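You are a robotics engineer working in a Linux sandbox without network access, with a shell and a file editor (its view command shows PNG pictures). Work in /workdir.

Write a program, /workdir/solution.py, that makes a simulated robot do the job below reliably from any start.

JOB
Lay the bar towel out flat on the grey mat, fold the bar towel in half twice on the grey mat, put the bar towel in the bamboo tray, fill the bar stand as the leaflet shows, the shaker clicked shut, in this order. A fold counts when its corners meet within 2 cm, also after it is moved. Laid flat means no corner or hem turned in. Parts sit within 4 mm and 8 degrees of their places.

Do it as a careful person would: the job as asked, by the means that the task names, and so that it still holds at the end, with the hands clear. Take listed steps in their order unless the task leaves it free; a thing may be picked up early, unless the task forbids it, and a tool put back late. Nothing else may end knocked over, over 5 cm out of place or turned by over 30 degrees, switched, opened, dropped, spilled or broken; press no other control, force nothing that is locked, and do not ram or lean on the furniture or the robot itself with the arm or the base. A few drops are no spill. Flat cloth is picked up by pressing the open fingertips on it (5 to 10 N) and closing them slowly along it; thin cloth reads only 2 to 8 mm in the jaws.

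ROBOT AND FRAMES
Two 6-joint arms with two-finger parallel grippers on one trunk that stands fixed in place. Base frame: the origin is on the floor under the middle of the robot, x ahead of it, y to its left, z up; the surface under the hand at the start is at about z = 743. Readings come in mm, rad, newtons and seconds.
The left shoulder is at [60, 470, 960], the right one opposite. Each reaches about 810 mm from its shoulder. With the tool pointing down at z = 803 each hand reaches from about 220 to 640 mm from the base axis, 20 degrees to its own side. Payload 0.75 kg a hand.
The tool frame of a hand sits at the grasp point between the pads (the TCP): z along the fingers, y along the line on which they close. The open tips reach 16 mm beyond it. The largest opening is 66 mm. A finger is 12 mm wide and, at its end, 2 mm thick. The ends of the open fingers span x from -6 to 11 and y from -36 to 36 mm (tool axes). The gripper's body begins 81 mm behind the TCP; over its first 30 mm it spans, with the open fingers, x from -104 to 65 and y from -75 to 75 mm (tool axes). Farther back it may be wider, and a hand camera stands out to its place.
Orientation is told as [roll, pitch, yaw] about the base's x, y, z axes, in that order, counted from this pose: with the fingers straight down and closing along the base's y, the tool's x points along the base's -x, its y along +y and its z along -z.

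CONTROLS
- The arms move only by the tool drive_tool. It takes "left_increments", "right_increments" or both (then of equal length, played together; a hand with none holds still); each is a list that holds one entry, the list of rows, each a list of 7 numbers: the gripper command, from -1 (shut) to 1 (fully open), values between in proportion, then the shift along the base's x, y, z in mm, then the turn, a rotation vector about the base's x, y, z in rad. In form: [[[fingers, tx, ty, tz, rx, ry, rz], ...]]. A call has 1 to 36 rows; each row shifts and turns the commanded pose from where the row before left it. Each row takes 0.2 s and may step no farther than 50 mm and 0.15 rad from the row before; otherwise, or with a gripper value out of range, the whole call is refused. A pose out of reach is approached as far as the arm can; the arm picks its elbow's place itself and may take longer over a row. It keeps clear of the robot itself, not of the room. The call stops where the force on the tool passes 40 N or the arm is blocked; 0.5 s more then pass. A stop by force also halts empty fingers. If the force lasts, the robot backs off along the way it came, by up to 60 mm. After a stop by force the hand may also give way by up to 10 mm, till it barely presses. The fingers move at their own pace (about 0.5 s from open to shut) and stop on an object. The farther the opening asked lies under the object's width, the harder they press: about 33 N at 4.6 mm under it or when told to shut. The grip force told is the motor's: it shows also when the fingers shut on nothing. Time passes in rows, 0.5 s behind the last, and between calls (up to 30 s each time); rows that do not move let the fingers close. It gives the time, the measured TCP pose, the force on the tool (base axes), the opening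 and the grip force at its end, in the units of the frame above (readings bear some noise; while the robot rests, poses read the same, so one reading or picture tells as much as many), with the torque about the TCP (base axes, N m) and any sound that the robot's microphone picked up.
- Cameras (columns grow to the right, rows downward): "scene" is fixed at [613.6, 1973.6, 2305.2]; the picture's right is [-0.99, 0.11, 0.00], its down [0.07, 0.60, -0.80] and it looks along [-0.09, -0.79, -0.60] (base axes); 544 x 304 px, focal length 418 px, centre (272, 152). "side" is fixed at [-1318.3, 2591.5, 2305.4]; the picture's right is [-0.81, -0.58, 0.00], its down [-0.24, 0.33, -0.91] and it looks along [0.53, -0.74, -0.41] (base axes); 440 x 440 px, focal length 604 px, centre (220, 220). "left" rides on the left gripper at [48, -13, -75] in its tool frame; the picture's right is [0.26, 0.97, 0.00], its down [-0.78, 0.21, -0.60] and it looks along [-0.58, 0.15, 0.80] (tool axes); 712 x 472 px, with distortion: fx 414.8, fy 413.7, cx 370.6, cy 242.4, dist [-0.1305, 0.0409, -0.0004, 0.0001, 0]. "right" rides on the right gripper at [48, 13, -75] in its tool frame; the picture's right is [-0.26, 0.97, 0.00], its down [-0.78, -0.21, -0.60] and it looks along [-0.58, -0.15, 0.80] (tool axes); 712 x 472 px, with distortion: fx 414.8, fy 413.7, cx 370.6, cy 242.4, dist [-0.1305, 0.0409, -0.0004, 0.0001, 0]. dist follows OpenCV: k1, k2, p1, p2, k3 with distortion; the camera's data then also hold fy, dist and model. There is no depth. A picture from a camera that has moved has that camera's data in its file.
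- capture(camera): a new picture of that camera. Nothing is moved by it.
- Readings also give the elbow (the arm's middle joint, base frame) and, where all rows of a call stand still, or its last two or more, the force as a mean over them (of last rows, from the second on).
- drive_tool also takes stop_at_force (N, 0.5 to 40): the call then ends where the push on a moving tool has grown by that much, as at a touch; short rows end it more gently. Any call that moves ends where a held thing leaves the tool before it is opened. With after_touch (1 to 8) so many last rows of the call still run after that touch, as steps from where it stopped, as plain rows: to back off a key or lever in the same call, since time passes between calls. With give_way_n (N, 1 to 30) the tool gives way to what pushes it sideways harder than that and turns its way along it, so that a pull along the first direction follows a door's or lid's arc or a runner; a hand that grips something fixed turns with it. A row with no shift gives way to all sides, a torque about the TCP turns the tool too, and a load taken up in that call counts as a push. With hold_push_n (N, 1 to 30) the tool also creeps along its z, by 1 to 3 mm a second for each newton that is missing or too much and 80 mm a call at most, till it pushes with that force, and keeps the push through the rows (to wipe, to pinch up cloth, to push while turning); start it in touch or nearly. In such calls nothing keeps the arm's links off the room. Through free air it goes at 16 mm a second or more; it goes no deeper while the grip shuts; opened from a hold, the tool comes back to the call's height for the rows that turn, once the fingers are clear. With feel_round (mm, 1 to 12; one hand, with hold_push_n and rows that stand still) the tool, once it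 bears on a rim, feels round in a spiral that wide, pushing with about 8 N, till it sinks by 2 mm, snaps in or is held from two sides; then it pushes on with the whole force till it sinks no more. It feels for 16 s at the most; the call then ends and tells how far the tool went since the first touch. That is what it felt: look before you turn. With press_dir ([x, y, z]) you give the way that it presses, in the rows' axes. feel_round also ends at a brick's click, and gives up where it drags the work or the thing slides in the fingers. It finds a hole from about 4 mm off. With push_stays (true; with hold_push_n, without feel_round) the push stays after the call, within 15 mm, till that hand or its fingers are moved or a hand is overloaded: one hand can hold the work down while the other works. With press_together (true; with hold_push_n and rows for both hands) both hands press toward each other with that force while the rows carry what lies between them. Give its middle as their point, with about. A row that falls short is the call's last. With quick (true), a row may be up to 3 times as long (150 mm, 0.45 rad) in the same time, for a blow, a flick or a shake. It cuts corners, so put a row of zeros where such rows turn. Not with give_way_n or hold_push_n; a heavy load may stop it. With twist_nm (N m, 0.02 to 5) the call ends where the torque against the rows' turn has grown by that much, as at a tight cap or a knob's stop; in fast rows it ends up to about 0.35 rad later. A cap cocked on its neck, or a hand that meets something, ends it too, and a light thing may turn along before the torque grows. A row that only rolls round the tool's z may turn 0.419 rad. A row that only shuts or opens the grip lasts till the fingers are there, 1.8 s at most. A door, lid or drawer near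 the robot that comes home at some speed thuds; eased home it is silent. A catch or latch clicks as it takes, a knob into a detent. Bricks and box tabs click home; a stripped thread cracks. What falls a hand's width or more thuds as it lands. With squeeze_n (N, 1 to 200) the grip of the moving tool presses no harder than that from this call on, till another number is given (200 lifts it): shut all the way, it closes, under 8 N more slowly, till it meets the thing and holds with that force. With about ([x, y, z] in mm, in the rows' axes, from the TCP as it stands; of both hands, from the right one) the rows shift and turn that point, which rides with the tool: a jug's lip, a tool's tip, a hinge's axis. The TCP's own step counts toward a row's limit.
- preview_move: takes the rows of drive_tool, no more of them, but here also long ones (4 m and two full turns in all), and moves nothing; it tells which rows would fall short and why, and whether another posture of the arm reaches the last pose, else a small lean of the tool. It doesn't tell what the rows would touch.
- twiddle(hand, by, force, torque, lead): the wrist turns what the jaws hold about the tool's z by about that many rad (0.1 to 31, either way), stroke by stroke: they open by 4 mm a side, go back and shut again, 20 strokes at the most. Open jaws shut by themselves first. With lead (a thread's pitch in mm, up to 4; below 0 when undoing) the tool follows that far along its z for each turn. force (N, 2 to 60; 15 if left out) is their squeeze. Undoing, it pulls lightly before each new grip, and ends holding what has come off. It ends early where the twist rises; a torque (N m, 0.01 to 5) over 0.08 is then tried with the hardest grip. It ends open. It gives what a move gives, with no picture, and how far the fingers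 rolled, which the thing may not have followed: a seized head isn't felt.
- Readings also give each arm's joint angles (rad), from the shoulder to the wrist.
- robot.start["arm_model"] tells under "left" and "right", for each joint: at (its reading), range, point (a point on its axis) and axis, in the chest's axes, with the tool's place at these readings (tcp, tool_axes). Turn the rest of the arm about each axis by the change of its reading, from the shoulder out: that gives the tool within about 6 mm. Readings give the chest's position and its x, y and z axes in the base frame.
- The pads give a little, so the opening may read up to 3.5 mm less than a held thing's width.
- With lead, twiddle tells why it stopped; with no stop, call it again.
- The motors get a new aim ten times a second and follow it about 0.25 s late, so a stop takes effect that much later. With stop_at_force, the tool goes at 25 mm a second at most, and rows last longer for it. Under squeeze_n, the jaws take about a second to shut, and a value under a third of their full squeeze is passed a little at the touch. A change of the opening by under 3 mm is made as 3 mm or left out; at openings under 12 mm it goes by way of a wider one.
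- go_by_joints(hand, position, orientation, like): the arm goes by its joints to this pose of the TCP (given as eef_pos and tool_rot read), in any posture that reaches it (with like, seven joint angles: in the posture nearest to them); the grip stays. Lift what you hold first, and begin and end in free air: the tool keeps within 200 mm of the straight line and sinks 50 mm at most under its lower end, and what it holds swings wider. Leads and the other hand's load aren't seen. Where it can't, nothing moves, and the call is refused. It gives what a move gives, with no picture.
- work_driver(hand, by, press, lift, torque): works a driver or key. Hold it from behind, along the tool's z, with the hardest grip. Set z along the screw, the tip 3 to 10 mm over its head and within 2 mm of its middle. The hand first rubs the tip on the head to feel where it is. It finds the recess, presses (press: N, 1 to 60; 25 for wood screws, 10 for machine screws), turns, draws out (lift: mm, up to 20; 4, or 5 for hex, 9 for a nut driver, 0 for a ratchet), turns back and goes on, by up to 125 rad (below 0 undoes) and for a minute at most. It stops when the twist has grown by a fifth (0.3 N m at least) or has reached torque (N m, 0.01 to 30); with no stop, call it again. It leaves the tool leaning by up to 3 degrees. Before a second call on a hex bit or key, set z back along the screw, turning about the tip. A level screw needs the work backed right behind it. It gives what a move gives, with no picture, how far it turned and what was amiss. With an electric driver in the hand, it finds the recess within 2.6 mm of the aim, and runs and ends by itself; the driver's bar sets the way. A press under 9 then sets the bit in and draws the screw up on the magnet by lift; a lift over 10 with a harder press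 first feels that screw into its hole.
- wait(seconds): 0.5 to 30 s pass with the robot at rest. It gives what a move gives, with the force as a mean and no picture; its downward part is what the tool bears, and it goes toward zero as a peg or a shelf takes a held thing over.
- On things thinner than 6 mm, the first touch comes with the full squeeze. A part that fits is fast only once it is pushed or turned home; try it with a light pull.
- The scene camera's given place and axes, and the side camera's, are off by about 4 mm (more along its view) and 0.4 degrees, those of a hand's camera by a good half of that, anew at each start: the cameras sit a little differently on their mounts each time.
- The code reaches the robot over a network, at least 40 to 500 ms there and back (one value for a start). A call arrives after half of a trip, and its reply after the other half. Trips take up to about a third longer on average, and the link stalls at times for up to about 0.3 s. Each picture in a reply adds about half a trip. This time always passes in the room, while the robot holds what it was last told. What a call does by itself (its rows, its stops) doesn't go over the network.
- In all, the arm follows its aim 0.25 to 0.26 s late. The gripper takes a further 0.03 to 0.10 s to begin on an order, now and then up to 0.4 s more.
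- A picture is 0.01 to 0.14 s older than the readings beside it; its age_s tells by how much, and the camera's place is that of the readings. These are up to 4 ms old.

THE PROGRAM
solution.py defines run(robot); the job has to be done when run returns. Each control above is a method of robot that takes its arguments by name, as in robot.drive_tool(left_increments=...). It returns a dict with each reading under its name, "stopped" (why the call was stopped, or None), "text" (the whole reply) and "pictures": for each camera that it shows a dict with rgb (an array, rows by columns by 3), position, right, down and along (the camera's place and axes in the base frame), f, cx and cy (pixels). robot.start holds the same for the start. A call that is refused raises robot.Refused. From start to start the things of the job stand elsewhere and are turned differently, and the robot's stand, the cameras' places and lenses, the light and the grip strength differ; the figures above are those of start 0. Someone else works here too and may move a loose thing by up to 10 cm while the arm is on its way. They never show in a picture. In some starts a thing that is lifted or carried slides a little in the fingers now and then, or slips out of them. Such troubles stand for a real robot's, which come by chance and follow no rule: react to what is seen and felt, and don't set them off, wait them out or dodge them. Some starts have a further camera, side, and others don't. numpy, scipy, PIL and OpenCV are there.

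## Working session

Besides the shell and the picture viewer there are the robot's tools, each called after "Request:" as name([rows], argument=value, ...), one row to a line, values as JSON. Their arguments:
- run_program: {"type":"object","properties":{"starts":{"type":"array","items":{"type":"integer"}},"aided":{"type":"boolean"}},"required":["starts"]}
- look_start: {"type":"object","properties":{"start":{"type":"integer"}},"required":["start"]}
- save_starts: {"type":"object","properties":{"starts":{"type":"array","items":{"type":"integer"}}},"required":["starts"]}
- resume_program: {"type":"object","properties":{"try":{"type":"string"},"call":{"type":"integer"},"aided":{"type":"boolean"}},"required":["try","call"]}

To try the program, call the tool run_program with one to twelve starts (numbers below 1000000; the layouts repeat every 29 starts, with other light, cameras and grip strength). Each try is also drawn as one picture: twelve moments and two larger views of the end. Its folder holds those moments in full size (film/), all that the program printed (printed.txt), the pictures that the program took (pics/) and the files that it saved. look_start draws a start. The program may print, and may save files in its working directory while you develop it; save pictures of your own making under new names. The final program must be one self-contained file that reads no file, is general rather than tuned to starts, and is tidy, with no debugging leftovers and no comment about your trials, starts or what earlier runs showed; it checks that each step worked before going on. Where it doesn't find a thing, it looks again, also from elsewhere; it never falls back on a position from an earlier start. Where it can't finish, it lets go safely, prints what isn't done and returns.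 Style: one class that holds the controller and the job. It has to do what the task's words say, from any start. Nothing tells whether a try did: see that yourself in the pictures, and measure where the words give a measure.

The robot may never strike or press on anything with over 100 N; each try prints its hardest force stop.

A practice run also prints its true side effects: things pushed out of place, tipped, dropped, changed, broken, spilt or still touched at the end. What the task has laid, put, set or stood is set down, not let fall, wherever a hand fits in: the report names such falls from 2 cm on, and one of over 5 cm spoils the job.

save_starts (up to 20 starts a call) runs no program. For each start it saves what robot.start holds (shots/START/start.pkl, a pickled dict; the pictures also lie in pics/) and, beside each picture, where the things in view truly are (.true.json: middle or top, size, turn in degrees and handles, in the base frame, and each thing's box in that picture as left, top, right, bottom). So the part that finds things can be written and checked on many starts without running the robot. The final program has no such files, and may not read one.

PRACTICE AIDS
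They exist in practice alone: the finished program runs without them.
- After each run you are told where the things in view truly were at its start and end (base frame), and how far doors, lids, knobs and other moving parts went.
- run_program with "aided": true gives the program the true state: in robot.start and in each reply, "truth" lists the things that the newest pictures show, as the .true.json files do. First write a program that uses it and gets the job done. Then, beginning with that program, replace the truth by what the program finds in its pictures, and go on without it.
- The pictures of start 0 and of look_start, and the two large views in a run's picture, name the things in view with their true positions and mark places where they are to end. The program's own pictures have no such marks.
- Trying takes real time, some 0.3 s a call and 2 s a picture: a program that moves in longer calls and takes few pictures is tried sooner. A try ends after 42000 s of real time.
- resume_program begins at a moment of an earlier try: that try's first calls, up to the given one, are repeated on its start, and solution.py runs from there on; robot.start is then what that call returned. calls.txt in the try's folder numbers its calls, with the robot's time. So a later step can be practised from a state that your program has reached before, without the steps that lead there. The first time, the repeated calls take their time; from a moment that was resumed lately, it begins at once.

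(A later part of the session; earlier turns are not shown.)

```bash
cd /workdir && cat src/40_towel.py
```

```text
    # ------------------------------------------------------------------ handling cloth

    def ground(self, point):
        """Height of cloth that lies at a place."""
        return CLOTH_Z if (np.abs(point - self.mat)[:2] < MAT_HALF + 10).all() else TABLE_Z + 1

    def first_clear(self, hand, choices, rises):
        """The first of several lists of poses that is in reach, also some way up and down, and has room."""
        best, most, shape = None, -np.inf, hand_shape(FULL_OPENING)
        for poses in choices:
            if all(self.reach(hand, raised(pose, rise)) is not None for pose in poses for rise in rises):
                room = min(self.room(placed(pose, shape)) for pose in poses)
                if room > 12:
                    return poses
                if room > most + 1:
                    best, most = poses, room
        if most < 0:
            raise Trouble(f"the {hand} hand cannot get at the towel")
        return best

    def touch_pose(self, hand, point, heading):
        """Both fingertips level at a point, closing across heading or nearly so."""
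        choices = sorted((2 * abs(skew) + 0.7 * abs(lean) + 1.5 * back, heading + skew + np.pi * back, lean)
                         for skew in np.linspace(-0.6, 0.6, 7) for lean in np.linspace(-0.5, 0.7, 25) for back in (0, 1))
        return self.first_clear(hand, ([(point - attitude(way, lean) @ lowest_tip(lean), attitude(way, lean))]
                                       for _, way, lean in choices), (-10, 70))[0]

    def pair(self, middle, half, roll=0.0):
        """Poses that face each other with the fingertips on either side of a point, tipped as far as need be."""
        poses = {}
        for hand in HANDS:
            axis = unit([-SIDE[hand], -np.clip((middle[2] - CLOTH_Z - 20) / 40, 0, 2), 0])
            rotations = [turn(tilt * axis) @ turn([0, -roll, 0]) @ attitude(-SIDE[hand] * np.pi / 2, 0.1)
                         for tilt in sorted(np.arange(-0.4, 1.5, 0.05), key=abs)]
            tip = middle + [0, SIDE[hand] * half, 0]
            poses[hand] = self.first_clear(hand, [[(tip - rotation @ TIP, rotation)] for rotation in rotations], (-5, 12))[0]
        return poses

    def span(self):
        return norm(self.tip("left") - self.tip("right"))

    def check_hold(self, hands):
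        if self.now["stopped"]:
            self.set_fingers(hands, 0, 1)
        for hand in hands:
            if self.gap(hand) < CLOTH_GAP:
                raise Trouble(f"the towel is not in the {hand} hand")

    def come_down(self, goals, opening):
        """Bring the fingertips from above to just over the cloth."""
        self.opening.update({hand: opening for hand in goals})
        self.swing({hand: raised(pose, 70) for hand, pose in goals.items()})
        for rise in (14, 4):
            self.glide({hand: [raised(pose, rise)] for hand, pose in goals.items()}, 30)

    def rise(self, hands, height):
        count = int(height / 20) + 1
        self.drive(dict.fromkeys(hands, np.tile([0, 0, height / count, 0, 0, 0], (count, 1))))

    def close_on_cloth(self, steps, openings):
        """Press the fingertips down, close them slowly along the cloth and lift it a little."""
        if self.drive(steps, dict.fromkeys(steps, openings), **pressing(PINCH_FORCE)):
            self.set_fingers(steps, 0, 3)
        self.rise(steps, 30)
        self.say('pinch', {h: self.gap(h) for h in steps})  #DBG

    def pinch(self, goals, opening=PLEAT):
        """Gather a pleat of the uppermost layer."""
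        self.come_down(goals, opening)
        ramp = np.r_[[opening] * 4, np.arange(opening - 10, 2, -10), 0, 0]
        self.close_on_cloth(dict.fromkeys(goals, np.zeros((len(ramp), 6))), ramp)

    def edge_path(self, hand, edge, inward, thickness, bite):
        """Poses for a grip at an edge: while the fingers close, one holds the cloth down and the other scrapes it up."""
        along = np.cross(inward, UP)
        heading = bearing(along * (along @ (edge - self.shoulder(hand))))
        return self.first_clear(hand, (
            [edge_pose(edge + bite * inward, inward, attitude(heading, lean), thickness, opening)
             for opening in edge_openings(bite)]
            for lean in sorted(np.linspace(-0.4, 0.7, 23), key=abs)), (-10, 70))

    def take_edge(self, hand, path, bite):
        openings = edge_openings(bite)
        self.come_down({hand: path[0]}, openings[0])
        self.close_on_cloth({hand: increments(path)}, openings[1:])

    def carry(self, stations, step=30.0):
        """Lead the hands that hold the towel through a list of poses by hand."""
        stopped = self.glide({hand: [poses[hand] for poses in stations] for hand in stations[0]}, step)
        self.check_hold(stations[0])
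        if stopped:
            raise Trouble("the hands were stopped while they carried the towel")

    def tauten(self, middle, half):
        """Lift the towel to a place and part the hands, but not against taut cloth. Tells half of their distance."""
        self.carry([self.pair(middle, min(self.span() / 2, half) - 12)])
        stopped = self.glide({hand: [pose] for hand, pose in self.pair(middle, half).items()}, stop_at_force=18)
        self.check_hold(HANDS)
        self.say('taut', self.span(), 2 * half, bool(stopped), self.force('left'), self.force('right'))  #DBG
        return min(half, self.span() / 2 + (0 if stopped else 4))

    def let_go(self, hands):
        """Open the fingers, but wide only once they have left the cloth."""
        self.set_fingers(hands, 20, 2)
        rows = np.tile([0, 0, 14, 0, 0, 0], (5, 1))
        self.drive(dict.fromkeys(hands, rows), dict.fromkeys(hands, [20, 20, 24, 45, FULL_OPENING]))

    def withdraw(self, hands, way):
        """Open the fingers a little and draw them off a hem."""
        rows = np.r_[[[0, 0, 2, 0, 0, 0]] * 2, [[*np.divide(way, 8), 0, 0, 0]] * 8]
        self.drive(dict.fromkeys(hands, rows), dict.fromkeys(hands, 16))
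        self.rise(hands, 50)

    def leave_towel(self):
        """Lower the towel onto the table if a hand still has it, let go, and bring both hands to rest."""
        holding = [hand for hand in HANDS if self.opening[hand] == 0 and self.gap(hand) >= CLOTH_GAP]
        for hand in sorted(HANDS, key=lambda hand: hand in holding):
            if hand in holding[-1:]:
                if self.tip(hand)[2] > CLOTH_Z + 130:
                    self.trail(hand)
                self.shift([hand], min(0, TRAY_RIM_Z + 20 - self.tip(hand)[2]) * UP)
            self.let_go([hand])
            self.swing({hand: self.resting_pose(hand)})

    # ------------------------------------------------------------------ spreading the towel

    def corner_pose(self, hand, corner):
        point = corner["point"] + PINCH_DEPTH * corner["inward"]
        return self.touch_pose(hand, at_height(point, self.ground(point)), bearing(corner["inward"]))

    def take_corner(self, hand, corner, inset=HEM_INSET):
        """Take a flat corner by the edge of its long hem, which leaves no pleat, and any other across its tip."""
        for attempt in range(4):
            corner, path = self.inspect_corner(hand, corner["point"]), None
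            self.say('take', hand, round(corner['score'], 2))  #DBG
            if corner["score"] > FLAT_CORNER - 0.1 and attempt < 3:
                with suppress(Trouble):
                    path = self.edge_path(hand, corner["point"] + inset * corner["long"], corner["short"], 2.0, HEM_BITE)
            if path:
                self.take_edge(hand, path, HEM_BITE)
            else:
                self.pinch({hand: self.corner_pose(hand, corner)}, FULL_OPENING)
            self.inset[hand] = inset if path else 1.4 * PINCH_DEPTH
            if self.gap(hand) > CLOTH_GAP:
                return
            self.let_go([hand])
        raise Trouble(f"the {hand} hand does not get hold of the towel")

    def take_any_corner(self, view):
        """Pick the towel up with the right hand where its outline looks most like one of its corners."""
        def merit(corner):
            return corner["score"] + norm(corner["point"] - view["middle"]) / 400 + self.dice.uniform(0, 0.1)

        self.swing({"left": self.resting_pose("left")})
        middle = {"point": view["middle"], "inward": -compass(self.outward("right", view["middle"]))}
        for corner in sorted(view["corners"], key=merit, reverse=True) + [middle]:
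            try:
                pose = self.corner_pose("right", corner)
            except Trouble:
                continue
            self.say('any corner', corner.get('score'))  #DBG
            self.pinch({"right": pose}, FULL_OPENING)
            return self.check_hold(["right"])
        raise Trouble("the towel is out of reach")

    def trail(self, hand, twist=0.0):
        """Let the towel hang from one hand, then draw it over the mat so that its far end lies stretched out."""
        x, first = self.towel_place()[0] - 35, -SIDE[hand] * 125
        last = 110 if hand == "left" else -335
        position = self.pose(hand)[0]
        rotation = attitude(SIDE[hand] * (twist - np.pi / 2))
        self.swing({hand: self.aloft(hand, [min(position[0], 540), position[1], 1130], rotation)})
        for point, step in (([x, first, 1200], 45), ([x, first + 0.72 * (last - first), 880], 30), ([x, last, 845], 25)):
            self.glide({hand: [self.aloft(hand, place, rotation) for place in np.linspace(self.pose(hand)[0], point, 4)[1:]]}, step)

    def hold_diagonal(self):
        """Trail the towel by a corner, and take the corner at its far end with the left hand.

        Tells whether the long hem of that corner runs away from the robot (1) or toward it (-1).
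        """
        self.take_any_corner(self.find_towel())
        for twist in (0.1, -0.2, 0.4):
            self.swing({"left": self.resting_pose("left")})
            self.trail("right", twist)
            self.check_hold(["right"])
            held = self.tip("right")
            view = self.see_towel(self.look_at("left", at_height(held + [0, 310, 0], CLOTH_Z), -1.4))
            end = max(view["corners"], key=lambda c: c["point"][1] + 25 * c["score"], default={"point": held})
            self.say('end len', norm(end["point"] - held), 'score', end.get('score')); self.tw()  #DBG
            if norm(end["point"] - held) < 1.5 * norm(TOWEL_HALF):
                raise Trouble("the towel was not taken by a corner")
            if end["score"] > FLAT_CORNER:
                slant = np.cross(end["long"], end["short"])[2]
                break
            slant = self.stripe_direction(view, end["point"], 120)[:2].prod()
        self.take_corner("left", end)
        return 1 if slant < 0 else -1

    def hold_long_hem(self, way):
        """Lay the towel down doubled along its diagonal; the right hand then changes over to the upper flap's corner."""
        place = np.array([self.towel_place()[0], min(self.mat[1] - 40, -50), CLOTH_Z])
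        half = self.tauten(place + 310 * UP, 186)
        wipes = ((70, 240), (-50, 120), (-130, 110), (-140, 280), (-140, 230), (20, 70), (120, 32))
        self.carry([self.pair(place + [-way * x, 0, z], half) for x, z in wipes])
        self.let_go(["right"])
        held = at_height(self.tip("left"), CLOTH_Z)
        view = self.see_towel(self.look_at("right", held + [way * 150, -270, 0], 1.3, 400))

        def merit(corner):
            hem = held - corner["point"]
            return corner["score"] + unit(hem) @ corner["long"] / 2 - abs(norm(hem) - 2 * TOWEL_HALF[1] + 25) / 50

        self.say('flap', way, np.array([merit(c) for c in view["corners"]])); self.tw(); self.mark('W')  #DBG
        if max(map(merit, view["corners"]), default=-1) <= -1:
            raise Trouble("the corner of the towel's upper flap is hidden")
        self.take_corner("right", max(view["corners"], key=merit))

    def towel_place(self):
        """Where the flat towel's middle belongs: on the mat, toward where the arms reach best and away from the bar."""
        best = [414, min([-25] + [foot[1] - 280 for foot in self.parts.values()])]
        return at_height(np.clip(best, self.mat[:2] - 18, self.mat[:2] + 14), CLOTH_Z)

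    def lay_out(self):
        """Let the towel hang from a long hem and draw it onto the mat, toward the robot."""
        left, right = (self.inset[hand] for hand in HANDS)
        place = self.towel_place() + [0, (right - left) / 2, 0]
        half = self.tauten(place + [40, 0, 320], TOWEL_HALF[1] - (left + right) / 2 - 1)
        stations = ((170, 305, 0, 0), (160, 268, 0, 0), (50, 165, 1, 0.1), (-45, 80, 3, 0.2), (-108, 30, 4, 0.15), (-136, 8, 4, 0.1))
        self.carry([self.pair(place + [x, 0, z], half + stretch, roll) for x, z, stretch, roll in stations], 22)
        self.say('down', self.span(), self.tip('left') - place, self.tip('right') - place, self.force('left'), self.force('right'))  #DBG
        self.let_go(HANDS)

    def take_hem(self, hems):
        """Take the laid towel by the long hem whose corners lie better, past whatever is turned in at its ends."""
        def lack(hem):
            return max(2 * TOWEL_HALF[1] - norm(hem["left"]["point"] - hem["right"]["point"]), 10)

        hem = max(hems[::-1], key=lambda hem: sum(min(corner["score"], 0.72) for corner in hem.values()) - lack(hem) / 100)
        for hand in HANDS:
            self.take_corner(hand, hem[hand], HEM_INSET + (36 if lack(hem) > 22 else 0))

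    def spread_towel(self):
        """Lay the towel out flat on the mat, however it lies now. Tells how it lies then."""
        lays = 0
        for _ in range(SPREAD_TRIES):
            try:
                towel = self.survey_mat()
                hems = self.inspect_hems(towel) if towel and len(towel["points"]) > 2.4 * TOWEL_HALF.prod() else None
                if hems and self.lies_flat(towel, hems):
                    return towel
                lays = lays + 1 if hems and lays < 5 else 0
                if lays:
                    self.take_hem(hems)
                else:
                    self.hold_long_hem(self.hold_diagonal())
                self.lay_out()
                self.mark('laid')  #DBG
            except Trouble as trouble:
                self.say('Trouble:', trouble)  #DBG
                self.leave_towel()
        raise Trouble("the towel does not lie flat")

    # ------------------------------------------------------------------ folding

    def fold_lengthwise(self, towel):
        """Lift the flat towel by both ends of its middle line, so that its halves fall together, and lay it down."""
        half, along = TOWEL_HALF[1] - 18, towel["axes"][:, 1]
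        self.pinch({hand: self.touch_pose(hand, towel["middle"] + SIDE[hand] * half * along, bearing(-SIDE[hand] * along))
                    for hand in HANDS}, PLEAT)
        place = self.towel_place()
        self.carry([self.pair(place + [x, 0, z], half) for x, z in ((0, 170), (60, 135), (-10, 60), (-70, 20), (-100, 6))], 20)
        self.let_go(HANDS)

    def rolled(self, tip, roll, yaw=0.0):
        """The right hand, closing along y, with its fingers swung to the left by roll, or more if it takes more."""
        rotations = (turn(yaw * UP) @ turn([roll + more, 0, 0]) @ attitude(0.0, lean)
                     for more in np.arange(0.0, 1.5, 0.05) for lean in (0.0, 0.1, 0.2))
        return self.first_clear("right", ([(tip - rotation @ TIP, rotation)] for rotation in rotations), (-8, 10))[0]

    @staticmethod
    def end_corners(view, side):
        """The far and the near corner at the folded towel's left (side 1) or right end."""
        if len(view["corners"]) < 2:
            raise Trouble("the folded towel's end is not to be seen")
        corners = [max(view["corners"], key=lambda c: c["point"] @ [way, side, 0])["point"] for way in (1, -1)]
        return on_level(view, project(view, corners), CLOTH_Z + 4)

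    def lead_edge(self, stations, yaw=0.0, step=20.0):
        self.carry([{"right": self.rolled(np.asarray(tip, float), roll, yaw)} for tip, roll in stations], step)

    def fold_across(self, towel):
        """Take the strip by its right end, draw it well into that hand's reach, and turn the end over onto the other."""
        far, near = self.end_corners(towel["views"][1], -1)
        self.take_edge("right", self.edge_path("right", far - 56 * unit(far - near), towel["axes"][:, 1], 6.5, BITE), BITE)
        start = at_height([self.tip("right")[0], self.mat[1] - 10 - 2 * TOWEL_HALF[1] + BITE, 0], CLOTH_Z + 45)
        self.lead_edge([(at_height(self.tip("right"), CLOTH_Z + 40), EDGE_ROLL), (start, EDGE_ROLL)])
        far, near = self.end_corners(self.see_towel(self.look_at("left", self.mat + [-50, -20, 0], -np.pi / 2, 380)), 1)
        self.say('left end', far - self.mat, near - self.mat); self.tw()  #DBG
        end = far - 56 * unit(far - near) - [2, BITE + 4, 0]
        self.swing({"left": self.resting_pose("left")})
        arc = ((0.12, 90), (0.35, 120), (0.6, 110), (0.85, 65), (0.97, 30), (1, 14))
        self.lead_edge([(at_height(start + part * (end - start), CLOTH_Z + z), EDGE_ROLL - 0.8 * part) for part, z in arc])
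        self.say('flipped', self.tip('right') - end, self.pose('right')[1][:, 2] * 100)  #DBG
        self.withdraw(["right"], [0, 60, 0])

    def draw_into_tray(self, towel):
        """Take the folded towel by its back and draw it over the rim, so low that its layers stay together."""
        tray, yaw = self.find_tray()
        inward = compass(yaw - np.pi / 2)
        self.take_edge("right", self.edge_path("right", self.end_corners(towel["views"][1], -1).mean(0), towel["axes"][:, 1], 14.0, 28.0), 28.0)
        end = tray + 80 * inward
        tips = (at_height(self.tip("right") - [0, 10, 0], TRAY_RIM_Z + 22), at_height(tray - 90 * inward, TRAY_RIM_Z + 22),
                end - 20 * inward + 23 * UP, end + 6 * UP)
        self.lead_edge([(tip, -0.3) for tip in tips], yaw, 15)
        self.drive({"right": np.tile([0, -3, 1, 0, 0, 0], (4, 1))}, {"right": [12, 20, 28, 36]})
        self.rise(["right"], 60)
```

```bash
cd /workdir && cat src/10_arm.py src/30_cloth_vision.py
```

```text
class Bartender:
    """Controls the two arms and does the job."""

    def __init__(self, robot):
        self.robot = robot
        self.now = robot.start
        self.arm = {hand: self.read_arm(robot.start, hand) for hand in HANDS}
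        self.error = {hand: np.zeros(len(ARM_ERROR)) for hand in HANDS}
        self.slack = {hand: np.zeros(6) for hand in HANDS}
        self.opening = {hand: FULL_OPENING for hand in HANDS}
        self.mount = {hand: self.read_mount(robot.start, hand) for hand in HANDS}
        self.finger_shadow = {}
        self.mat = None
        self.mat_yaw = 0.0
        self.dice = np.random.default_rng(0)
        self.inset = {}
        self.parts = {}
        self.stand = None
        self.seated = []
        self.held = None
        self.clicks = 0
        #INIT

    # ------------------------------------------------------------------ kinematics

    @staticmethod
    def read_arm(start, hand):
        model = start["arm_model"][hand]
        chest = np.array(start["chest position"])
        return {"at": np.array(model["at"])[JOINTS], "range": np.array(model["range"])[JOINTS],
                "points": np.array(model["point"])[JOINTS] + chest, "axes": unit(np.array(model["axis"])[JOINTS]),
                "tcp": np.array(model["tcp"]) + chest,
                "tool": Rotation.from_matrix(np.array(model["tool_axes"]).T).as_matrix()}

    @staticmethod
    def read_pose(reply, hand):
        rotation = Rotation.from_euler("xyz", reply[hand + "_tool_rot"]).as_matrix() @ FINGERS_DOWN
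        return np.array(reply[hand + "_eef_pos"], float), rotation

    def read_mount(self, start, hand):
        picture = start["pictures"][hand]
        position, rotation = self.read_pose(start, hand)
        axes = Rotation.from_matrix(np.c_[picture["right"], picture["down"], picture["along"]]).as_matrix()
        return rotation.T @ (picture["position"] - position), rotation.T @ axes

    def chain(self, hand, joints):
        """The arm as its motors tell it: TCP, tool rotation, and a point and the axis of each joint."""
        arm = self.arm[hand]
        steps = turn(arm["axes"] * (joints - arm["at"])[:, None])
        rotation, shift = np.eye(3), np.zeros(3)
        points, axes = np.empty((6, 3)), np.empty((6, 3))
        for i, step in enumerate(steps):
            points[i] = rotation @ arm["points"][i] + shift
            axes[i] = rotation @ arm["axes"][i]
            rotation = rotation @ step
            shift = points[i] - rotation @ arm["points"][i]
        return rotation @ arm["tcp"] + shift, rotation @ arm["tool"], points, axes

    def weight_torque(self, hand, joints):
        _, rotation, points, axes = self.chain(hand, joints)
        centres = np.array([points[1:3].mean(0), points[[2, 4]].mean(0), points[4] + rotation @ [10, 0, 80]])
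        borne = np.array([0.8, 0.7, 0.8]) * (np.arange(6)[:, None] <= [1, 2, 5])
        lever = borne @ centres - borne.sum(1)[:, None] * points
        return 9.81e-3 * (lever[:, 0] * axes[:, 1] - lever[:, 1] * axes[:, 0])

    def invert(self, hand, pose, joints):
        """Refine joint angles at which the chain nearly takes a pose."""
        for _ in range(2):
            position, rotation, points, axes = self.chain(hand, joints)
            miss = np.r_[(pose[0] - position) / 300, turn_vector(pose[1] @ rotation.T)]
            jacobian = np.c_[np.cross(axes, position - points) / 300, axes]
            joints = joints + np.linalg.solve(jacobian @ jacobian.T + 2e-3 * np.eye(6), jacobian @ miss)
        return joints

    def joints(self, hand):
        return self.invert(hand, self.read_pose(self.now, hand), np.array(self.now[hand + "_joint angles"])[JOINTS])

    def true_pose(self, hand, joints, error=None, torque=None):
        error = self.error[hand] if error is None else error
        torque = self.weight_torque(hand, joints) if torque is None else torque
        position, rotation, _, _ = self.chain(hand, joints + error[:6] + error[6:12] * torque)
        return position + error[12:], rotation

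    def pose(self, hand):
        return self.true_pose(hand, self.joints(hand))

    def tip(self, hand):
        position, rotation = self.pose(hand)
        return position + rotation @ TIP

    def shoulder(self, hand):
        return self.arm[hand]["points"][1]

    def outward(self, hand, point):
        """Heading from a hand's shoulder to a point."""
        return bearing(np.asarray(point)[:2] - self.shoulder(hand)[:2])

    def posture(self, hand, pose, near=None):
        """Closed-form joint angles with the elbow up, and the forearm rolled least or nearest to given angles."""
        arm = self.arm[hand]
        shoulder, elbow, wrist = arm["points"][[1, 2, 4]]
        upper, lower = norm(elbow - shoulder), norm(wrist - elbow)

        def arm_angles(span):
            length = norm(span)
            lift = np.arccos((upper ** 2 + length ** 2 - lower ** 2) / (2 * upper * length))
            bend = np.arccos((length ** 2 - upper ** 2 - lower ** 2) / (2 * upper * lower))
            return np.array([arm["axes"][0, 2] * bearing(span), np.arccos(span[2] / length) - lift, bend])

        span = pose[0] - norm(arm["tcp"] - wrist) * pose[1][:, 2] - shoulder
        if not 130 < norm(span) < upper + lower - (7 if near is None else 2):
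            return None
        joints = np.r_[arm["at"][:3] + arm_angles(span) - arm_angles(wrist - shoulder), 0, 0, 0]
        _, rotation, _, axes = self.chain(hand, joints)
        frame = np.c_[axes[3], axes[4], np.cross(axes[3], axes[4])]
        m = frame.T @ pose[1] @ rotation.T @ frame
        roll, pitch, spin = np.arctan2(m[1, 0], -m[2, 0]), np.arccos(min(m[0, 0], 1)), np.arctan2(m[0, 1], m[0, 2])
        if abs(wrap(roll - (0 if near is None else near[3]))) > np.pi / 2:
            roll, pitch, spin = wrap(roll + np.pi), -pitch, wrap(spin + np.pi)
        joints[3:] = roll, pitch, spin * np.sign(axes[3] @ axes[5])
        return joints

    def reach(self, hand, pose, near=None):
        """Joint readings at which the hand truly takes a pose, or None if it cannot with ease."""
        error = self.error[hand]
        joints = self.posture(hand, (pose[0] - error[12:], pose[1]), near)
        low, high = (self.arm[hand]["range"] + [0.1, -0.1]).T
        if joints is None or (joints < low).any() or (joints > high).any():
            return None
        exact = self.invert(hand, (pose[0] - error[12:], pose[1]), joints)
        return exact - error[:6] - error[6:12] * self.weight_torque(hand, exact)

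    def aloft(self, hand, point, rotation=None):
        """A pose at a point in the air, tipped outward no more than it takes to get there."""
        point = np.asarray(point, float)
        outward = self.outward(hand, point)
        for tilt in np.arange(0.0, 1.3, 0.05):
            tipped = turn(tilt * compass(outward - np.pi / 2)) @ (attitude(outward) if rotation is None else rotation)
            if self.reach(hand, (point + 8 * unit(point - self.shoulder(hand)), tipped)) is not None:
                break
        return point, tipped

    # ------------------------------------------------------------------ motion

    def gap(self, hand):
        return self.now[hand + "_finger_gap"]

    def force(self, hand):
        return np.array(self.now.get(hand + "_mean force", self.now[hand + "_contact_force"]))

    def drive(self, steps, openings=None, **options):
        """Send rows of (shift, turn) for one or both hands. Tells why they were stopped, if they were."""
        rows, before = {}, {hand: self.joints(hand) for hand in steps}
        for hand, step in steps.items():
            wanted = np.broadcast_to((openings or {}).get(hand, self.opening[hand]), len(step))
            rows[hand] = np.c_[np.clip(wanted / FULL_OPENING * 2 - 1, -1, 1), step]
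            self.opening[hand] = float(wanted[-1])
        for first in range(0, max(map(len, rows.values())), 36):
            batch = {hand + "_increments": [row[first:first + 36].tolist()] for hand, row in rows.items()}
            self.now = self.robot.drive_tool(**batch, **options)
            self.clicks += any(sound in str(self.now.get("heard")) for sound in ("snap", "click"))
            if self.now["stopped"]:
                break
        for hand, joints in before.items():
            moved = self.joints(hand) - joints
            self.slack[hand] = np.where(np.abs(moved) > 0.008, np.sign(moved), self.slack[hand])
        return self.now["stopped"]

    def aim_of(self, hand, joints, slack):
        """The commanded pose that holds the joints there, against their friction and the arm's weight."""
        torque = self.weight_torque(hand, joints)
        return self.chain(hand, joints + slack * (JOINT_PLAY + LOAD_PLAY * np.abs(torque)) - JOINT_GIVE * torque)[:2]

    def follow(self, tracks, **options):
        """Lead the joints through equally long lists of angles, taking up their play on the way."""
        steps, slack = {}, dict(self.slack)
        for hand, track in tracks.items():
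            last = self.joints(hand)
            aims = [self.aim_of(hand, last, slack[hand])]
            for joints in track:
                slack[hand] = np.clip(slack[hand] + (joints - last) * 4 / JOINT_PLAY, -1, 1)
                aims.append(self.aim_of(hand, joints, slack[hand]))
                last = joints
            steps[hand] = increments(aims)
        sizes = [np.maximum(norm(step[:, :3]) / 49, norm(step[:, 3:]) / 0.147) for step in steps.values()]
        pieces = np.max(sizes, axis=0).astype(int) + 1
        stopped = self.drive({hand: np.repeat(step / pieces[:, None], pieces, axis=0) for hand, step in steps.items()},
                             **options)
        self.slack = slack
        return stopped

    def glide(self, paths, step=35.0, **options):
        """Move hands in straight lines through equally long lists of poses, by about step each row."""
        last = {hand: self.pose(hand) for hand in paths}
        tracks = {hand: [self.joints(hand)] for hand in paths}
        for poses in zip(*paths.values()):
            legs = {hand: (pose[0] - last[hand][0], turn_vector(pose[1] @ last[hand][1].T))
                    for hand, pose in zip(paths, poses)}
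            count = int(max(max(norm(shift) / step, norm(spin) / max(0.13, step / 330)) for shift, spin in legs.values())) + 1
            for hand, (shift, spin) in legs.items():
                for part in np.arange(1, count + 1) / count:
                    pose = last[hand][0] + part * shift, turn(part * spin) @ last[hand][1]
                    joints = self.reach(hand, pose, tracks[hand][-1])
                    if joints is None and part < 1:
                        nearer = pose[0] + 12 * unit(self.shoulder(hand) - pose[0])
                        joints = self.reach(hand, (nearer, pose[1]), tracks[hand][-1])
                    if joints is None:
                        raise Trouble(f"the {hand} hand cannot reach {np.round(pose[0])}")
                    tracks[hand].append(joints)
            last = dict(zip(paths, poses))
        return self.follow({hand: track[1:] for hand, track in tracks.items()}, **options)

    def swing(self, goals, **options):
        """Move hands through free air by evenly turning their joints."""
        ends, count = {}, 1
        for hand, pose in goals.items():
            ends[hand] = self.reach(hand, pose)
            if ends[hand] is None:
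                raise Trouble(f"the {hand} hand cannot reach {np.round(pose[0])}")
            count = max(count, int(np.abs(ends[hand] - self.joints(hand)).max() / 0.14) + 1,
                        int(norm(pose[0] - self.pose(hand)[0]) / 40) + 1)
        return self.follow({hand: np.linspace(self.joints(hand), end, count + 1)[1:] for hand, end in ends.items()},
                           **options)

    def settle(self, goals, within=1.5, tries=3):
        """Correct what the soft joints left undone."""
        for _ in range(tries):
            off = {hand: [pose] for hand, pose in goals.items() if norm(self.pose(hand)[0] - pose[0]) > within}
            if not off:
                return
            self.glide(off)

    def shift(self, hands, offset, **options):
        poses = {hand: self.pose(hand) for hand in hands}
        return self.glide({hand: [(pose[0] + offset, pose[1])] for hand, pose in poses.items()}, **options)

    def set_fingers(self, hands, opening, rows):
        for _ in range(2):
            ramps = {hand: np.linspace(self.gap(hand), opening, rows + 1)[1:] for hand in hands}
            if not self.drive({hand: np.zeros((rows, 6)) for hand in hands}, ramps):
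                return

    def pause(self, seconds):
        self.now = self.robot.wait(seconds=seconds)

    # ------------------------------------------------------------------ seeing the towel

    def look_at(self, hand, target, heading, distance=450.0):
        """A picture of a place, as steeply from above as the arm allows, between its open fingers."""
        for lean in np.arange(-0.1, 0.95, 0.1):
            pose = self.viewing_pose(hand, target, attitude(heading, lean), distance)
            if self.reach(hand, pose) is not None:
                break
        self.opening[hand] = FULL_OPENING
        self.swing({hand: pose})
        return self.look(hand)

    def see_towel(self, view):
        """Add to a view what it shows of the towel on the table: its patch of the chart and its outline's corners."""
        seen = view["seen"] = chart(view, ~self.finger_shadow[view["hand"]], CLOTH_Z) > 0.99
        view["tint"] = np.minimum(chart(view, magenta(view["rgb"]), CLOTH_Z), 0.5)
        least = np.interp(chart(view, view["rgb"][..., 1], CLOTH_Z), [140, 210], [0.33, 0.2])
        purple = grow(grow((view["tint"] > least) & seen, -1), 1)
        towel = view["towel"] = ndimage.binary_fill_holes(largest_patch(grow(grow(purple, 9), -9)))
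        view.update(middle=None, corners=[])
        if towel.sum() > 1500:
            view["middle"] = chart_points(np.argwhere(towel), CLOTH_Z).mean(0)
            view["outline"] = outline(towel, CLOTH_Z)
            view["free"] = on_chart(grow(seen, -4), view["outline"]) > 0.5
            view["corners"] = list(self.outline_corners(view))
        return view

    @staticmethod
    def outline_corners(view):
        """The towel's own corners, lying flat, score high: square, straight, with a stripe along one side."""
        points = view["outline"]
        ahead, behind = np.roll(points, -22, 0) - points, np.roll(points, 22, 0) - points
        angles = (bearing(behind.T) - bearing(ahead.T)) % (2 * np.pi)
        sharpest = (angles < 2.4) & (angles == ndimage.minimum_filter1d(angles, 31, mode="wrap"))
        for i in np.flatnonzero(sharpest & ndimage.minimum_filter1d(view["free"], 41, mode="wrap")):
            lines = [fit_line(points[(i + way * np.arange(5, 35)) % len(points)]) for way in (1, -1)]
            middles, sides, scatter = map(np.array, zip(*lines))
            point = meet(middles, sides)[0]
            point = point if norm(point - points[i]) < 6 else points[i]
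            steps = np.arange(4.0, 38.0)[:, None]
            patch = on_chart(view["tint"], point + steps[:, None] * sides[0] + steps * sides[1])
            likeness, long, margin = max(
                (correlation(turned, -np.exp(-((steps.T - margin - off) / 4.5) ** 2) + 0 * steps), long, margin)
                for long, turned in enumerate((patch, patch.T)) for margin in STRIPE_MARGINS for off in (-1, 0, 1))
            yield {"point": point, "inward": turn(angles[i] / 2 * UP) @ unit(ahead[i]), "long": sides[long],
                   "short": sides[1 - long], "margin": margin,
                   "like": likeness, "cos": sides[0] @ sides[1], "scatter": scatter,  #DBG
                   "score": likeness - abs(sides[0] @ sides[1]) / 2 - scatter.max() / 6}

    @staticmethod
    def stripe_direction(view, around, radius):
        """The way that the towel's stripes mostly run near a point."""
        cells = np.argwhere(grow(view["towel"], -5))
        cells = tuple(cells[norm(chart_points(cells, around[2]) - around) < radius].T)
        slope = [ndimage.gaussian_filter(view["tint"], 2, order)[cells] for order in ((1, 0), (0, 1))]
        return compass(np.angle(((slope[0] + 1j * slope[1]) ** 2).sum()) / 2 + np.pi / 2)

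    def find_towel(self):
        """A view that has the towel in its middle, wherever on the table it lies."""
        for x, y, heading in ((-30, -120, 1.3), (160, -360, 0.1), (0, 100, 1.3), (-40, -400, -0.3), (220, -100, 0.7),
                              (200, -560, -0.3)):
            view = self.see_towel(self.look_at("right", self.mat + [x, y, 0], heading))
            if view["middle"] is not None:
                beside = view["middle"][1] < self.mat[1] - 270
                heading = self.outward("right", view["middle"]) if beside else 1.3
                view = self.see_towel(self.look_at("right", view["middle"], heading))
            if view["middle"] is not None:
                return view
        raise Trouble("the towel is not to be seen")

    def measure_towel(self, views):
        """How the towel lies, from two views from opposite sides: its rectangle, and how far each corner falls short."""
        one, other = views
        covered = (one["towel"] | ~one["seen"]) & (other["towel"] | ~other["seen"]) & (one["towel"] | other["towel"])
        if covered.sum() < 3000:
            return None
        points = chart_points(np.argwhere(covered), CLOTH_Z)
        middle, axes, size = rectangle(points)
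        blunt = size.sum() / 2 - ((points - middle) @ axes @ [[1, 1, -1, -1], [1, -1, 1, -1], [0, 0, 0, 0]]).max(0)
        self.say('RECT', size.round(), blunt.max().round()); self.tw()  #DBG
        return {"views": views, "points": points, "middle": middle, "axes": axes, "size": size, "blunt": blunt}

    @staticmethod
    def lies_as(towel, size, within):
        return towel is not None and (np.abs(towel["size"] - size) < within).all() and towel["blunt"].max() < 11

    def inspect_corner(self, hand, place):
        """Look closely at the corner of the towel's outline that lies near a place."""
        corners = self.see_towel(self.look_at(hand, place - [0, SIDE[hand] * 10, 0], -SIDE[hand] * 1.2, 260))["corners"]
        corners = [corner for corner in corners if norm(corner["point"] - place) < 70]
        if not corners:
            raise Trouble("the towel's corner is not to be seen")
        return max(corners, key=lambda corner: 30 * corner["score"] - norm(corner["point"] - place))

    def inspect_hems(self, towel):
        """The corners of the laid towel's near and far hem, by hand."""
        points = towel["points"]
        return [{hand: self.inspect_corner(hand, points[(points @ towel["axes"] @ [way, SIDE[hand], 0]).argmax()])
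                 for hand in HANDS} for way in (-1, 1)]

    def lies_flat(self, towel, hems):
        """Whether all four corners lie open where those of the whole towel belong, square on the mat."""
        corners = [hem[hand] for hem in hems for hand in HANDS]
        points = np.array([corner["point"] for corner in corners])
        offsets = np.abs((points - points.mean(0)) @ towel["axes"])[:, :2] - TOWEL_HALF
        self.say('flat?', [round(100 * c['score']) for c in corners], np.abs(offsets).max().round())  #DBG
        return (self.lies_as(towel, 2 * TOWEL_HALF, 8) and min(corner["score"] for corner in corners) > FLAT_CORNER
                and np.abs(offsets).max() < 10 and (np.abs(points - self.mat)[:, :2] < MAT_HALF).all())

    def survey_mat(self):
        """Look at the mat from both sides. Tells how the towel lies."""
        goals = {}
        for hand in HANDS:
            for back in range(0, 160, 8):
                goals[hand] = self.mat + [-75, SIDE[hand] * (320 + back), 370 - back / 3], attitude(-SIDE[hand] * np.pi / 2)
                if self.reach(hand, goals[hand]) is not None:
                    break
        self.opening = dict.fromkeys(HANDS, FULL_OPENING)
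        self.swing(goals)
        return self.measure_towel([self.see_towel(self.look(hand)) for hand in HANDS])

    def see_tray(self, view):
        """The best match in a view for the tray's rim, a thin bright line on wood: its strength, middle and yaw."""
        light = cv2.GaussianBlur(np.log(chart(view, view["rgb"][..., 1], TRAY_RIM_Z) + 15), (0, 0), 1.2)
        wood = (view["rgb"][..., 0] > 1.2 * view["rgb"][..., 2]) & ~self.finger_shadow[view["hand"]]
        layers = np.dstack([light, chart(view, wood, TRAY_RIM_Z)])[::2, ::2]
        half = np.round((TRAY_HALF + 3) / 2).astype(int)
        matches = []
        for degrees in np.arange(-90, 90, 1.5):
            warp = cv2.getRotationMatrix2D((175, 125), -degrees, 1) + [[0, 0, 25], [0, 0, 75]]
            light, wood = np.moveaxis(cv2.warpAffine(layers, warp, (400, 400)), 2, 0)
            sides = []
            for axis in (0, 1):
                ridge = light - np.maximum(np.roll(light, 3, axis), np.roll(light, -3, axis))
                line = ndimage.uniform_filter1d(np.clip(ridge / 0.1, 0, 1) * wood, 2 * half[1 - axis] - 12, 1 - axis)
                sides += [np.roll(line, way * half[axis], axis) for way in (1, -1)]
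            match = np.sort(sides, axis=0)[:3].mean(0)
            row, column = np.unravel_index(match.argmax(), match.shape)
            cell = 2 * cv2.invertAffineTransform(warp) @ [column, row, 1]
            matches.append((match.max(), chart_points(cell[None, ::-1], TRAY_Z)[0], np.radians(degrees)))
        return max(matches, key=lambda match: match[0])

    def find_tray(self):
        """The tray's middle, and the heading across its long sides."""
        for x, y, heading in ((-60, -400, -0.5), (-60, -400, 0.6), (60, -420, 0.0), (-40, -520, -0.3), (0, -280, 0.6)):
            view = self.look_at("right", self.mat + [x, y, 0], heading, 480)
            strength, middle, yaw = self.see_tray(view)
            self.say('tray', strength, middle, yaw)  #DBG
            if strength > 0.3:
                return middle, yaw
        raise Trouble("the bamboo tray is not to be seen")

    def survey_tray(self, tray):
        return self.measure_towel([self.see_towel(self.look_at("right", tray, heading, 330)) for heading in (-1.5, 1.5)])
```

```bash
cd /workdir && cat src/60_bar.py src/90_main.py && cat dev/rig.py
```

```text
    # ------------------------------------------------------------------ filling the stand

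    def room(self, points, skip=()):
        """How far points stay from the robot's beam, the stand and the bar parts, also while they rise."""
        gaps = [np.maximum(points[:, 0] - BEAM_X, points[:, 2] - BEAM_Z).min()]
        if self.stand is not None:
            local = (points - self.stand[:3]) @ turn(self.stand[3] * UP)
            gaps.append(np.c_[np.abs(local[:, :2]) - STAND_HALF, local[:, 2]].max(1).min())
        for name, foot in self.parts.items():
            if name not in skip:
                local = points - foot
                gaps.append((np.c_[local[:, 2], norm(local[:, :2])][:, None] - PROFILES[name]).max(2).min())
        return min(gaps)

    def seat(self, name):
        """Where a part's foot belongs."""
        if name in SITS_ON:
            top = self.parts[SITS_ON[name]] + PROFILES[SITS_ON[name]][-1, 0] * UP
        else:
            top = self.stand[:3] + HOLES[name][0] * compass(self.stand[3])
        return top - GRIPS[name][1] * UP

    def route(self, name, lean, first, last):
        """Poses that carry a part, clear of the others, from over its place to over its seat."""
        foot, seat = self.parts[name], self.seat(name)
        asides = wrap(last - self.outward("left", seat)), wrap(first - self.outward("left", foot))
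        position, rotation = grip_pose(name, 0, 0, lean)
        shape = np.r_[hand_shape(grip_width(name)), (ring(-10, PROFILES[name][:, 1].max())[0] - position) @ rotation]
        level, stations = seat[2] + GRIPS[name][1] + 25, []
        for place, aside in zip(np.linspace(seat, foot, 20), np.linspace(*asides, 20)):
            stations.append([place, self.outward("left", place) + aside])
            while self.room(placed(self.aloft("left", *grip_pose(name, at_height(place, level), stations[-1][1], lean)),
                                   shape), [name]) < 14:
                level += 10
            for station in stations[-2:]:
                station[0] = at_height(station[0], level)
        return [self.aloft("left", *grip_pose(name, place, heading, lean)) for place, heading in stations[::-1]]

    def plan_move(self, name, twist=None):
        """The lean and the two headings of a grip that best clears the other parts; it may have to turn the part."""
        hand = hand_shape(min(grip_width(name) + 16, FULL_OPENING))
        shaker = ["tin", "dome", "cap"] if name in SITS_ON else [name]

        def merit(place, heading, lean, skip):
            pose = grip_pose(name, place, heading, lean)
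            postures = [self.reach("left", raised(pose, rise)) for rise in (-10, 30, 70)]
            if any(joints is None or abs(joints[5]) > 2.8 for joints in postures) or np.ptp(postures, axis=0).max() > 1:
                return -np.inf
            room, stretch = self.room(placed(pose, hand), skip), norm(placed(pose, -200 * UP) - self.shoulder("left"))
            return (min(room, 14) + min(room, 30) / 8 - max(stretch - 560, 0) / 10
                    - wrap(heading - self.outward("left", place)) ** 2 / 2)

        plans = []
        headings = np.radians(np.arange(0, 360, 10))
        for lean in np.arange(0.0, 0.75, 0.1):
            taking = np.array([merit(self.parts[name], heading - (twist or 0), lean, [name]) for heading in headings])
            for i, heading in enumerate(headings):
                first = taking.argmax() if twist is None else i
                total = taking[first] + merit(self.seat(name), heading, lean, shaker) - 8 * lean
                plans.append((total, lean, headings[first] - (twist or 0), heading))
        total, *plan = max(plans)
        self.say('plan', name, total, np.degrees(plan))  #DBG
        if total == -np.inf:
            raise Trouble(f"the {name} cannot be brought to its place")
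        return plan

    def look_over(self, place, heading, lean):
        """A picture from the empty left hand, over a place and higher than all the parts."""
        self.opening["left"] = FULL_OPENING
        self.swing({"left": self.aloft("left", at_height(place, OVER_BAR_Z), attitude(heading, lean))})
        return self.look("left")

    def look_down_at(self, target, heading, lean):
        return self.look_over(target - (30 + (OVER_BAR_Z - target[2]) * np.tan(lean)) * compass(heading), heading, lean)

    def check_part(self, name, view):
        foot, quality = self.fit_part([view], name, self.parts[name])
        self.say('check', name, foot - self.parts[name], quality, self.off(name, foot), self.tr(name).get('tilt'))  #DBG
        if quality < GOOD_FIT:
            raise Trouble(f"the {name} is not where it should be")
        self.parts[name] = foot

    def check_stand(self, name, heading, lean):
        """Find the stand's exact place, with the hand held as it will work at a part's seat. Tells the view."""
        for aside, lean in ((0, lean), (1.2, 0.1), (-1.2, 0.1)):
            view = self.look_down_at(at_height(self.seat(name), STAND_Z), heading + aside, lean)
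            stand, quality = self.fit_stand([view], self.stand)
            self.say('stand', (stand - self.stand) * [1, 1, 1, 100], stand[2], quality)  #DBG
            if quality > GOOD_FIT:
                break
        else:
            raise Trouble("the stand is not where it was")
        for seated in self.seated:
            self.parts[seated] = self.parts[seated] + (stand - self.stand)[:3]
        self.stand = stand
        return view

    def label_turn(self):
        """Look at the bottle from all round. Tells how far to turn it for its label to face the stand's front."""
        headings = self.outward("left", self.parts["bottle"]) + np.array([-2.3, -0.9, 0.9, 2.3])
        views = [self.look_over(self.parts["bottle"] - 150 * compass(heading), heading, 0.25) for heading in headings]
        self.say('label', np.degrees(wrap(self.see_label(views) - self.mat_yaw - np.radians(self.tr('bottle')['yaw'] - 90))))  #DBG
        return wrap(self.stand[3] - np.pi / 2 - self.see_label(views))

    def levers(self, point):
        """How a point of the left tool moves with each joint."""
        position, rotation, points, axes = self.chain("left", self.joints("left"))
        return np.cross(axes, position + rotation @ point - points)

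    def lower(self, point, target, gate, least):
        """Lower a point of the left tool toward a target till something bears it, or it is at the least height.

        Waist and wrist, which have little play, keep it over the target, with most care at the height of the gate.
        Tells the height that is left.
        """
        for _ in range(40):
            miss = target - placed(self.pose("left"), point)
            self.say('   lower', -miss, 0, self.force('left'))  #DBG
            if self.force("left")[2] > TOUCH_FORCE or -miss[2] < least + 1:
                break
            drop = np.clip((-miss[2] - gate) / 3, 3.5, 10)
            if 0 < -miss[2] - gate < 7 and norm(miss[:2]) > 0.9:
                drop = 1.5
            joints = self.reach("left", raised(self.pose("left"), -drop), self.joints("left"))
            if joints is None:
                raise Trouble("the left hand is at the end of its reach")
            joints += np.linalg.pinv(self.levers(point)[:, :2].T * [1, 0, 0, 0, 1, 0]) @ (0.7 * miss[:2])
            if self.follow({"left": [joints]}):
                raise Trouble("the left hand was stopped on its way down")
        return -miss[2]

    def holds_part(self):
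        return self.gap("left") > self.opening["left"] + 2

    def take_part(self, name, heading, lean):
        """Grip a part after a last look at it, and note its pose in the tool frame."""
        self.check_part(name, self.look_down_at(self.parts[name] + GRIPS[name][0] / 2 * UP, heading, lean))
        foot, height = self.parts[name], GRIPS[name][0]
        position, rotation = grip_pose(name, foot, heading, lean)
        self.opening["left"] = grip_width(name) + 16
        self.glide({"left": [self.aloft("left", at_height(position, OVER_BAR_Z), rotation), (position + 35 * UP, rotation)]}, 20)
        if self.lower(PAD, foot + height * UP, 0, 0) > 6:
            raise Trouble(f"the fingers did not get down to the {name}")
        self.set_fingers(["left"], grip_width(name) - 10, 5)
        self.say('grip', self.gap('left'), grip_width(name))  #DBG
        if abs(self.gap("left") - grip_width(name)) > 5:
            raise Trouble(f"the fingers missed the {name}")
        position, rotation = self.pose("left")
        foot = (foot - position) @ rotation
        self.held = foot - [0, (foot + height * rotation[2])[1], 0], rotation.T

    def carry_part(self, name, poses):
        """Lift a part gently, and lead it through poses."""
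        for path, step in ((poses[:1], 10), (poses[1:], 25)):
            if self.glide({"left": path}, step) or not self.holds_part():
                raise Trouble(f"the {name} slipped or was stopped on its way")

    def press(self, point, force):
        """Press straight down with a point of the left tool, and let up again."""
        joints, bend = self.joints("left"), -force * self.levers(point)[:, 2] / 1000 * JOINT_GIVE
        slack = np.clip(self.slack["left"] + bend / JOINT_PLAY, -1, 1) - self.slack["left"]
        self.drive({"left": increments([self.aim_of("left", joints + part * bend, self.slack["left"] + part * slack)
                                        for part in (0, 0.25, 0.5, 0.75, 1, 1, 1, 1, 0.5, 0)])})
        self.say('press', force, placed(self.pose('left'), point) - placed(self.true_pose('left', joints), point), self.now['left_contact_force'], self.clicks, self.now['stopped'])  #DBG

    def click_home(self, point):
        """Press ever harder with a point of the left tool till a click is heard. Tells whether it was."""
        for force in (10, 17, 23, 28, 33):
            if not self.clicks:
                self.press(point, force)
        return self.clicks > 0

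    def close_cap(self, heading, lean):
        """Press the cap home with the shut fingertips, as it would slide in a grip."""
        top, rotation, tip = self.parts["cap"] + PROFILES["cap"][-1, 0] * UP, attitude(heading, lean), lowest_tip(lean)
        self.set_fingers(["left"], 0, 3)
        self.glide({"left": [(top + 20 * UP - rotation @ tip, rotation)]}, 10)
        done = abs(self.lower(tip, top, 0, -10)) < 7 and self.click_home(tip)
        self.clear_hand()
        if not done:
            raise Trouble("the cap does not click shut")

    def set_down(self, name, place, depth, rotation):
        """Lower a held part, upright, to a place at some depth under a rim. Tells the height that is left."""
        self.glide({"left": [(place + (depth + 32) * UP - rotation @ self.held[0], rotation)]}, 15)
        self.fit_held(name, place)
        if name != "cap":
            rotation = turn(np.cross(rotation @ self.held[1][:, 2], UP)) @ rotation
        self.glide({"left": [(place + (depth + 20) * UP - rotation @ self.held[0], rotation)]}, 15)
        return self.lower(self.held[0], place, depth, -12)

    def insert(self, name, rotation):
        """Set a held part into its seat; where it meets the rim, lift it and try a little aside."""
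        depth, self.clicks = GRIPS[name][1], 0
        for n, aside in enumerate(((0, 0), (0, 0), (-2, 0), (2, 0), (0, 2), (0, -2))):
            place = self.seat(name) + at_height(rotation[:, :2] @ aside, 0)
            height = self.set_down(name, place, depth, rotation)
            self.say('height', n, height, self.clicks)  #DBG
            if not self.holds_part():
                break
            if height < 6 and (name != "dome" or self.click_home(self.held[0])):
                return
        raise Trouble(f"the {name} did not go into its place")

    def put_back(self, name, route):
        nearest = np.argmin([norm((pose[0] - self.pose("left")[0])[:2]) for pose in route])
        if nearest:
            self.carry_part(name, route[nearest::-1])
        self.set_down(name, self.parts[name], 0, route[0][1])

    def move_part(self, name):
        """Bring a part to its seat, and see that it is there. If it does not go in, it is put back."""
        lean, first, last = self.plan_move(name, self.label_turn() if name == "bottle" else None)
        view = self.check_stand(name, last, lean)
        if name in SITS_ON:
            self.check_part(SITS_ON[name], view)
        self.take_part(name, first, lean)
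        self.mark('held' + name)  #DBG
        route = self.route(name, lean, first, last)
        try:
            self.carry_part(name, route)
            self.insert(name, attitude(last, lean))
        except Trouble:
            if self.holds_part():
                self.put_back(name, route)
            raise
        self.release_part()
        self.parts[name] = self.seat(name)
        if name in HOLES:
            self.check_part(name, self.check_stand(name, last, lean))
            if norm((self.parts[name] - self.seat(name))[:2]) > 10:
                raise Trouble(f"the {name} does not sit in its hole")
        elif not self.clicks:
            self.close_cap(last, lean)
        self.seated.append(name)

    def clear_hand(self):
        """Raise the left hand over all the parts."""
        position, rotation = self.pose("left")
        if position[2] < OVER_BAR_Z - 10:
            self.glide({"left": [self.aloft("left", at_height(position, OVER_BAR_Z), rotation)]}, 15)

    def release_part(self):
        self.set_fingers(["left"], min(self.gap("left") + 16 + 10 * (not self.holds_part()), FULL_OPENING), 4)
        self.clear_hand()
        self.swing({"right": self.resting_pose("right")})

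    def fill_stand(self):
        for _ in range(8):
            missing = self.survey_bar()
            try:
                for name in list(GRIPS)[len(self.seated):]:
                    if name in missing or "stand" in missing:
                        raise Trouble(f"the {' and the '.join(missing)} cannot be found")
                    self.move_part(name)
                return
            except Trouble as trouble:
                self.say('Trouble:', trouble, self.now['stopped'], self.pose('left')[0])  #DBG
                reason = trouble
                self.release_part()
        raise reason


def run(robot):
    Bartender(robot).work()
import os
os.environ['OMP_NUM_THREADS']='1'; os.environ['OPENBLAS_NUM_THREADS']='1'
import sys,pickle,time,traceback,re,glob
from job import *
cv2.setNumThreads(1)
np.set_printoptions(precision=1,suppress=True,linewidth=220)
def mine(b,p): return (np.array(p,float)-b.truth['grey mat']['top'])@turn(-b.mat_yaw*UP)+b.mat
class Tap:
    def __init__(s,robot,rig): s._r=robot; s._g=rig; s.start=robot.start; s.Refused=robot.Refused
    def __getattr__(s,n):
        def f(**k):
            t=time.time(); o=getattr(s._r,n)(**k); g=s._g; g.n+=1
            if n!='capture': pickle.dump((g.n,n,k,{a:b for a,b in o.items() if a not in('truth','pictures','text')}),open('calls.pkl','ab'))
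            if o.get('truth'): g.truth.update({x['name']:x for x in o['truth']})
            if n!='capture' and 'time' in o:
                hs=[h for h in HANDS if h+'_increments' in k]
                snd=[l for l in o['text'].split('\n') if re.search('sound|heard|click|thud|short|felt|feel',l)]
                print(g.n,n,{a:b for a,b in k.items() if 'incr' not in a},'t',o['time'],'real',round(time.time()-t),*[(h[0],len(k[h+'_increments'][0]),o[h+'_eef_pos'],o[h+'_contact_force'],o[h+'_finger_gap']) for h in hs],o['stopped'] or '',snd or '',file=g.calls,flush=True)
            return o
        return f
class Rig(Bartender):
    def __init__(s,robot,state=None):
        s.n=0; s.truth={x['name']:x for x in robot.start.get('truth',[])}
        s.out=open('out.txt','w'); s.calls=open('moves.txt','w'); os.makedirs('v',exist_ok=True)
        s.start_no=int(re.search(r'start(\d+)',os.getcwd()).group(1))
        if state:
            s.__dict__.update(pickle.load(open(state,'rb'))); s.robot=Tap(robot,s); s.now=robot.start if 'left_eef_pos' in robot.start else s.now
        else: super().__init__(Tap(robot,s))
        pickle.dump((s.n,'start',{},{a:b for a,b in s.now.items() if a not in('truth','pictures','text')}),open('calls.pkl','wb'))
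    def say(s,*a): print(f'[{s.n}]',*[np.round(x,2) if isinstance(x,float) else x for x in a],file=s.out,flush=True)
    def state(s): return {k:v for k,v in s.__dict__.items() if k not in('robot','out','calls')}
    def mark(s,name):
        pickle.dump(s.state(),open(f'state_{s.n}_{name}.pkl','wb')); s.say('MARK',name,'t',s.now.get('time'))
    def look(s,hand):
        v=super().look(hand); w={k:x for k,x in v.items() if k!='rgb'}; w['png']=cv2.imencode('.jpg',v['rgb'][...,::-1],[1,97,cv2.IMWRITE_JPEG_SAMPLING_FACTOR,cv2.IMWRITE_JPEG_SAMPLING_FACTOR_444])[1]; w['truth']=dict(s.truth)
        pickle.dump(w,open(f'v/{s.n:04d}_{hand}.pkl','wb')); v['n']=s.n; return v
    def corners(s): return mine(s,s.truth['bar towel']['own_corners'])
    def tw(s):
        t=s.truth.get('bar towel')
        if t: s.say('   TRUE',np.round(s.corners()-s.mat).astype(int).tolist(),t['lies_open'],t['top_z'],{k:v for k,v in t.items() if k not in('name','centre','corners','own_corners','lies_open','top_z','box')} or '')
def loadv(f):
    v=pickle.load(open(f,'rb')); v['rgb']=cv2.imdecode(v['png'],1)[...,::-1].copy(); v['file']=f; v['n']=int(os.path.basename(f)[:4]); return v
class Off(Bartender):
    def __init__(s,f):
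        if os.path.isdir(f): f=sorted(glob.glob(f+'/state_*.pkl'),key=os.path.getmtime)[-1]
        s.__dict__.update(pickle.load(open(f,'rb')))
    def say(s,*a): print(*a)
    def tw(s): pass
    def mark(s,n): pass
def _tr(s,name): return [t for n,t in s.truth.items() if n.endswith(name)][0]
def _foot(s,name):
    t=_tr(s,name); return mine(s,t['centre'])-PROFILES[name][-1,0]/2*UP
def _off(s,name,foot):
    try: return foot-_foot(s,name)
    except Exception: return ''
for c in (Rig,Off): c.tr=_tr; c.foot=_foot; c.off=_off
def calls(d):
    f=open(d+'/calls.pkl','rb'); o=[]
    while True:
        try: o.append(pickle.load(f))
        except EOFError: return o
```

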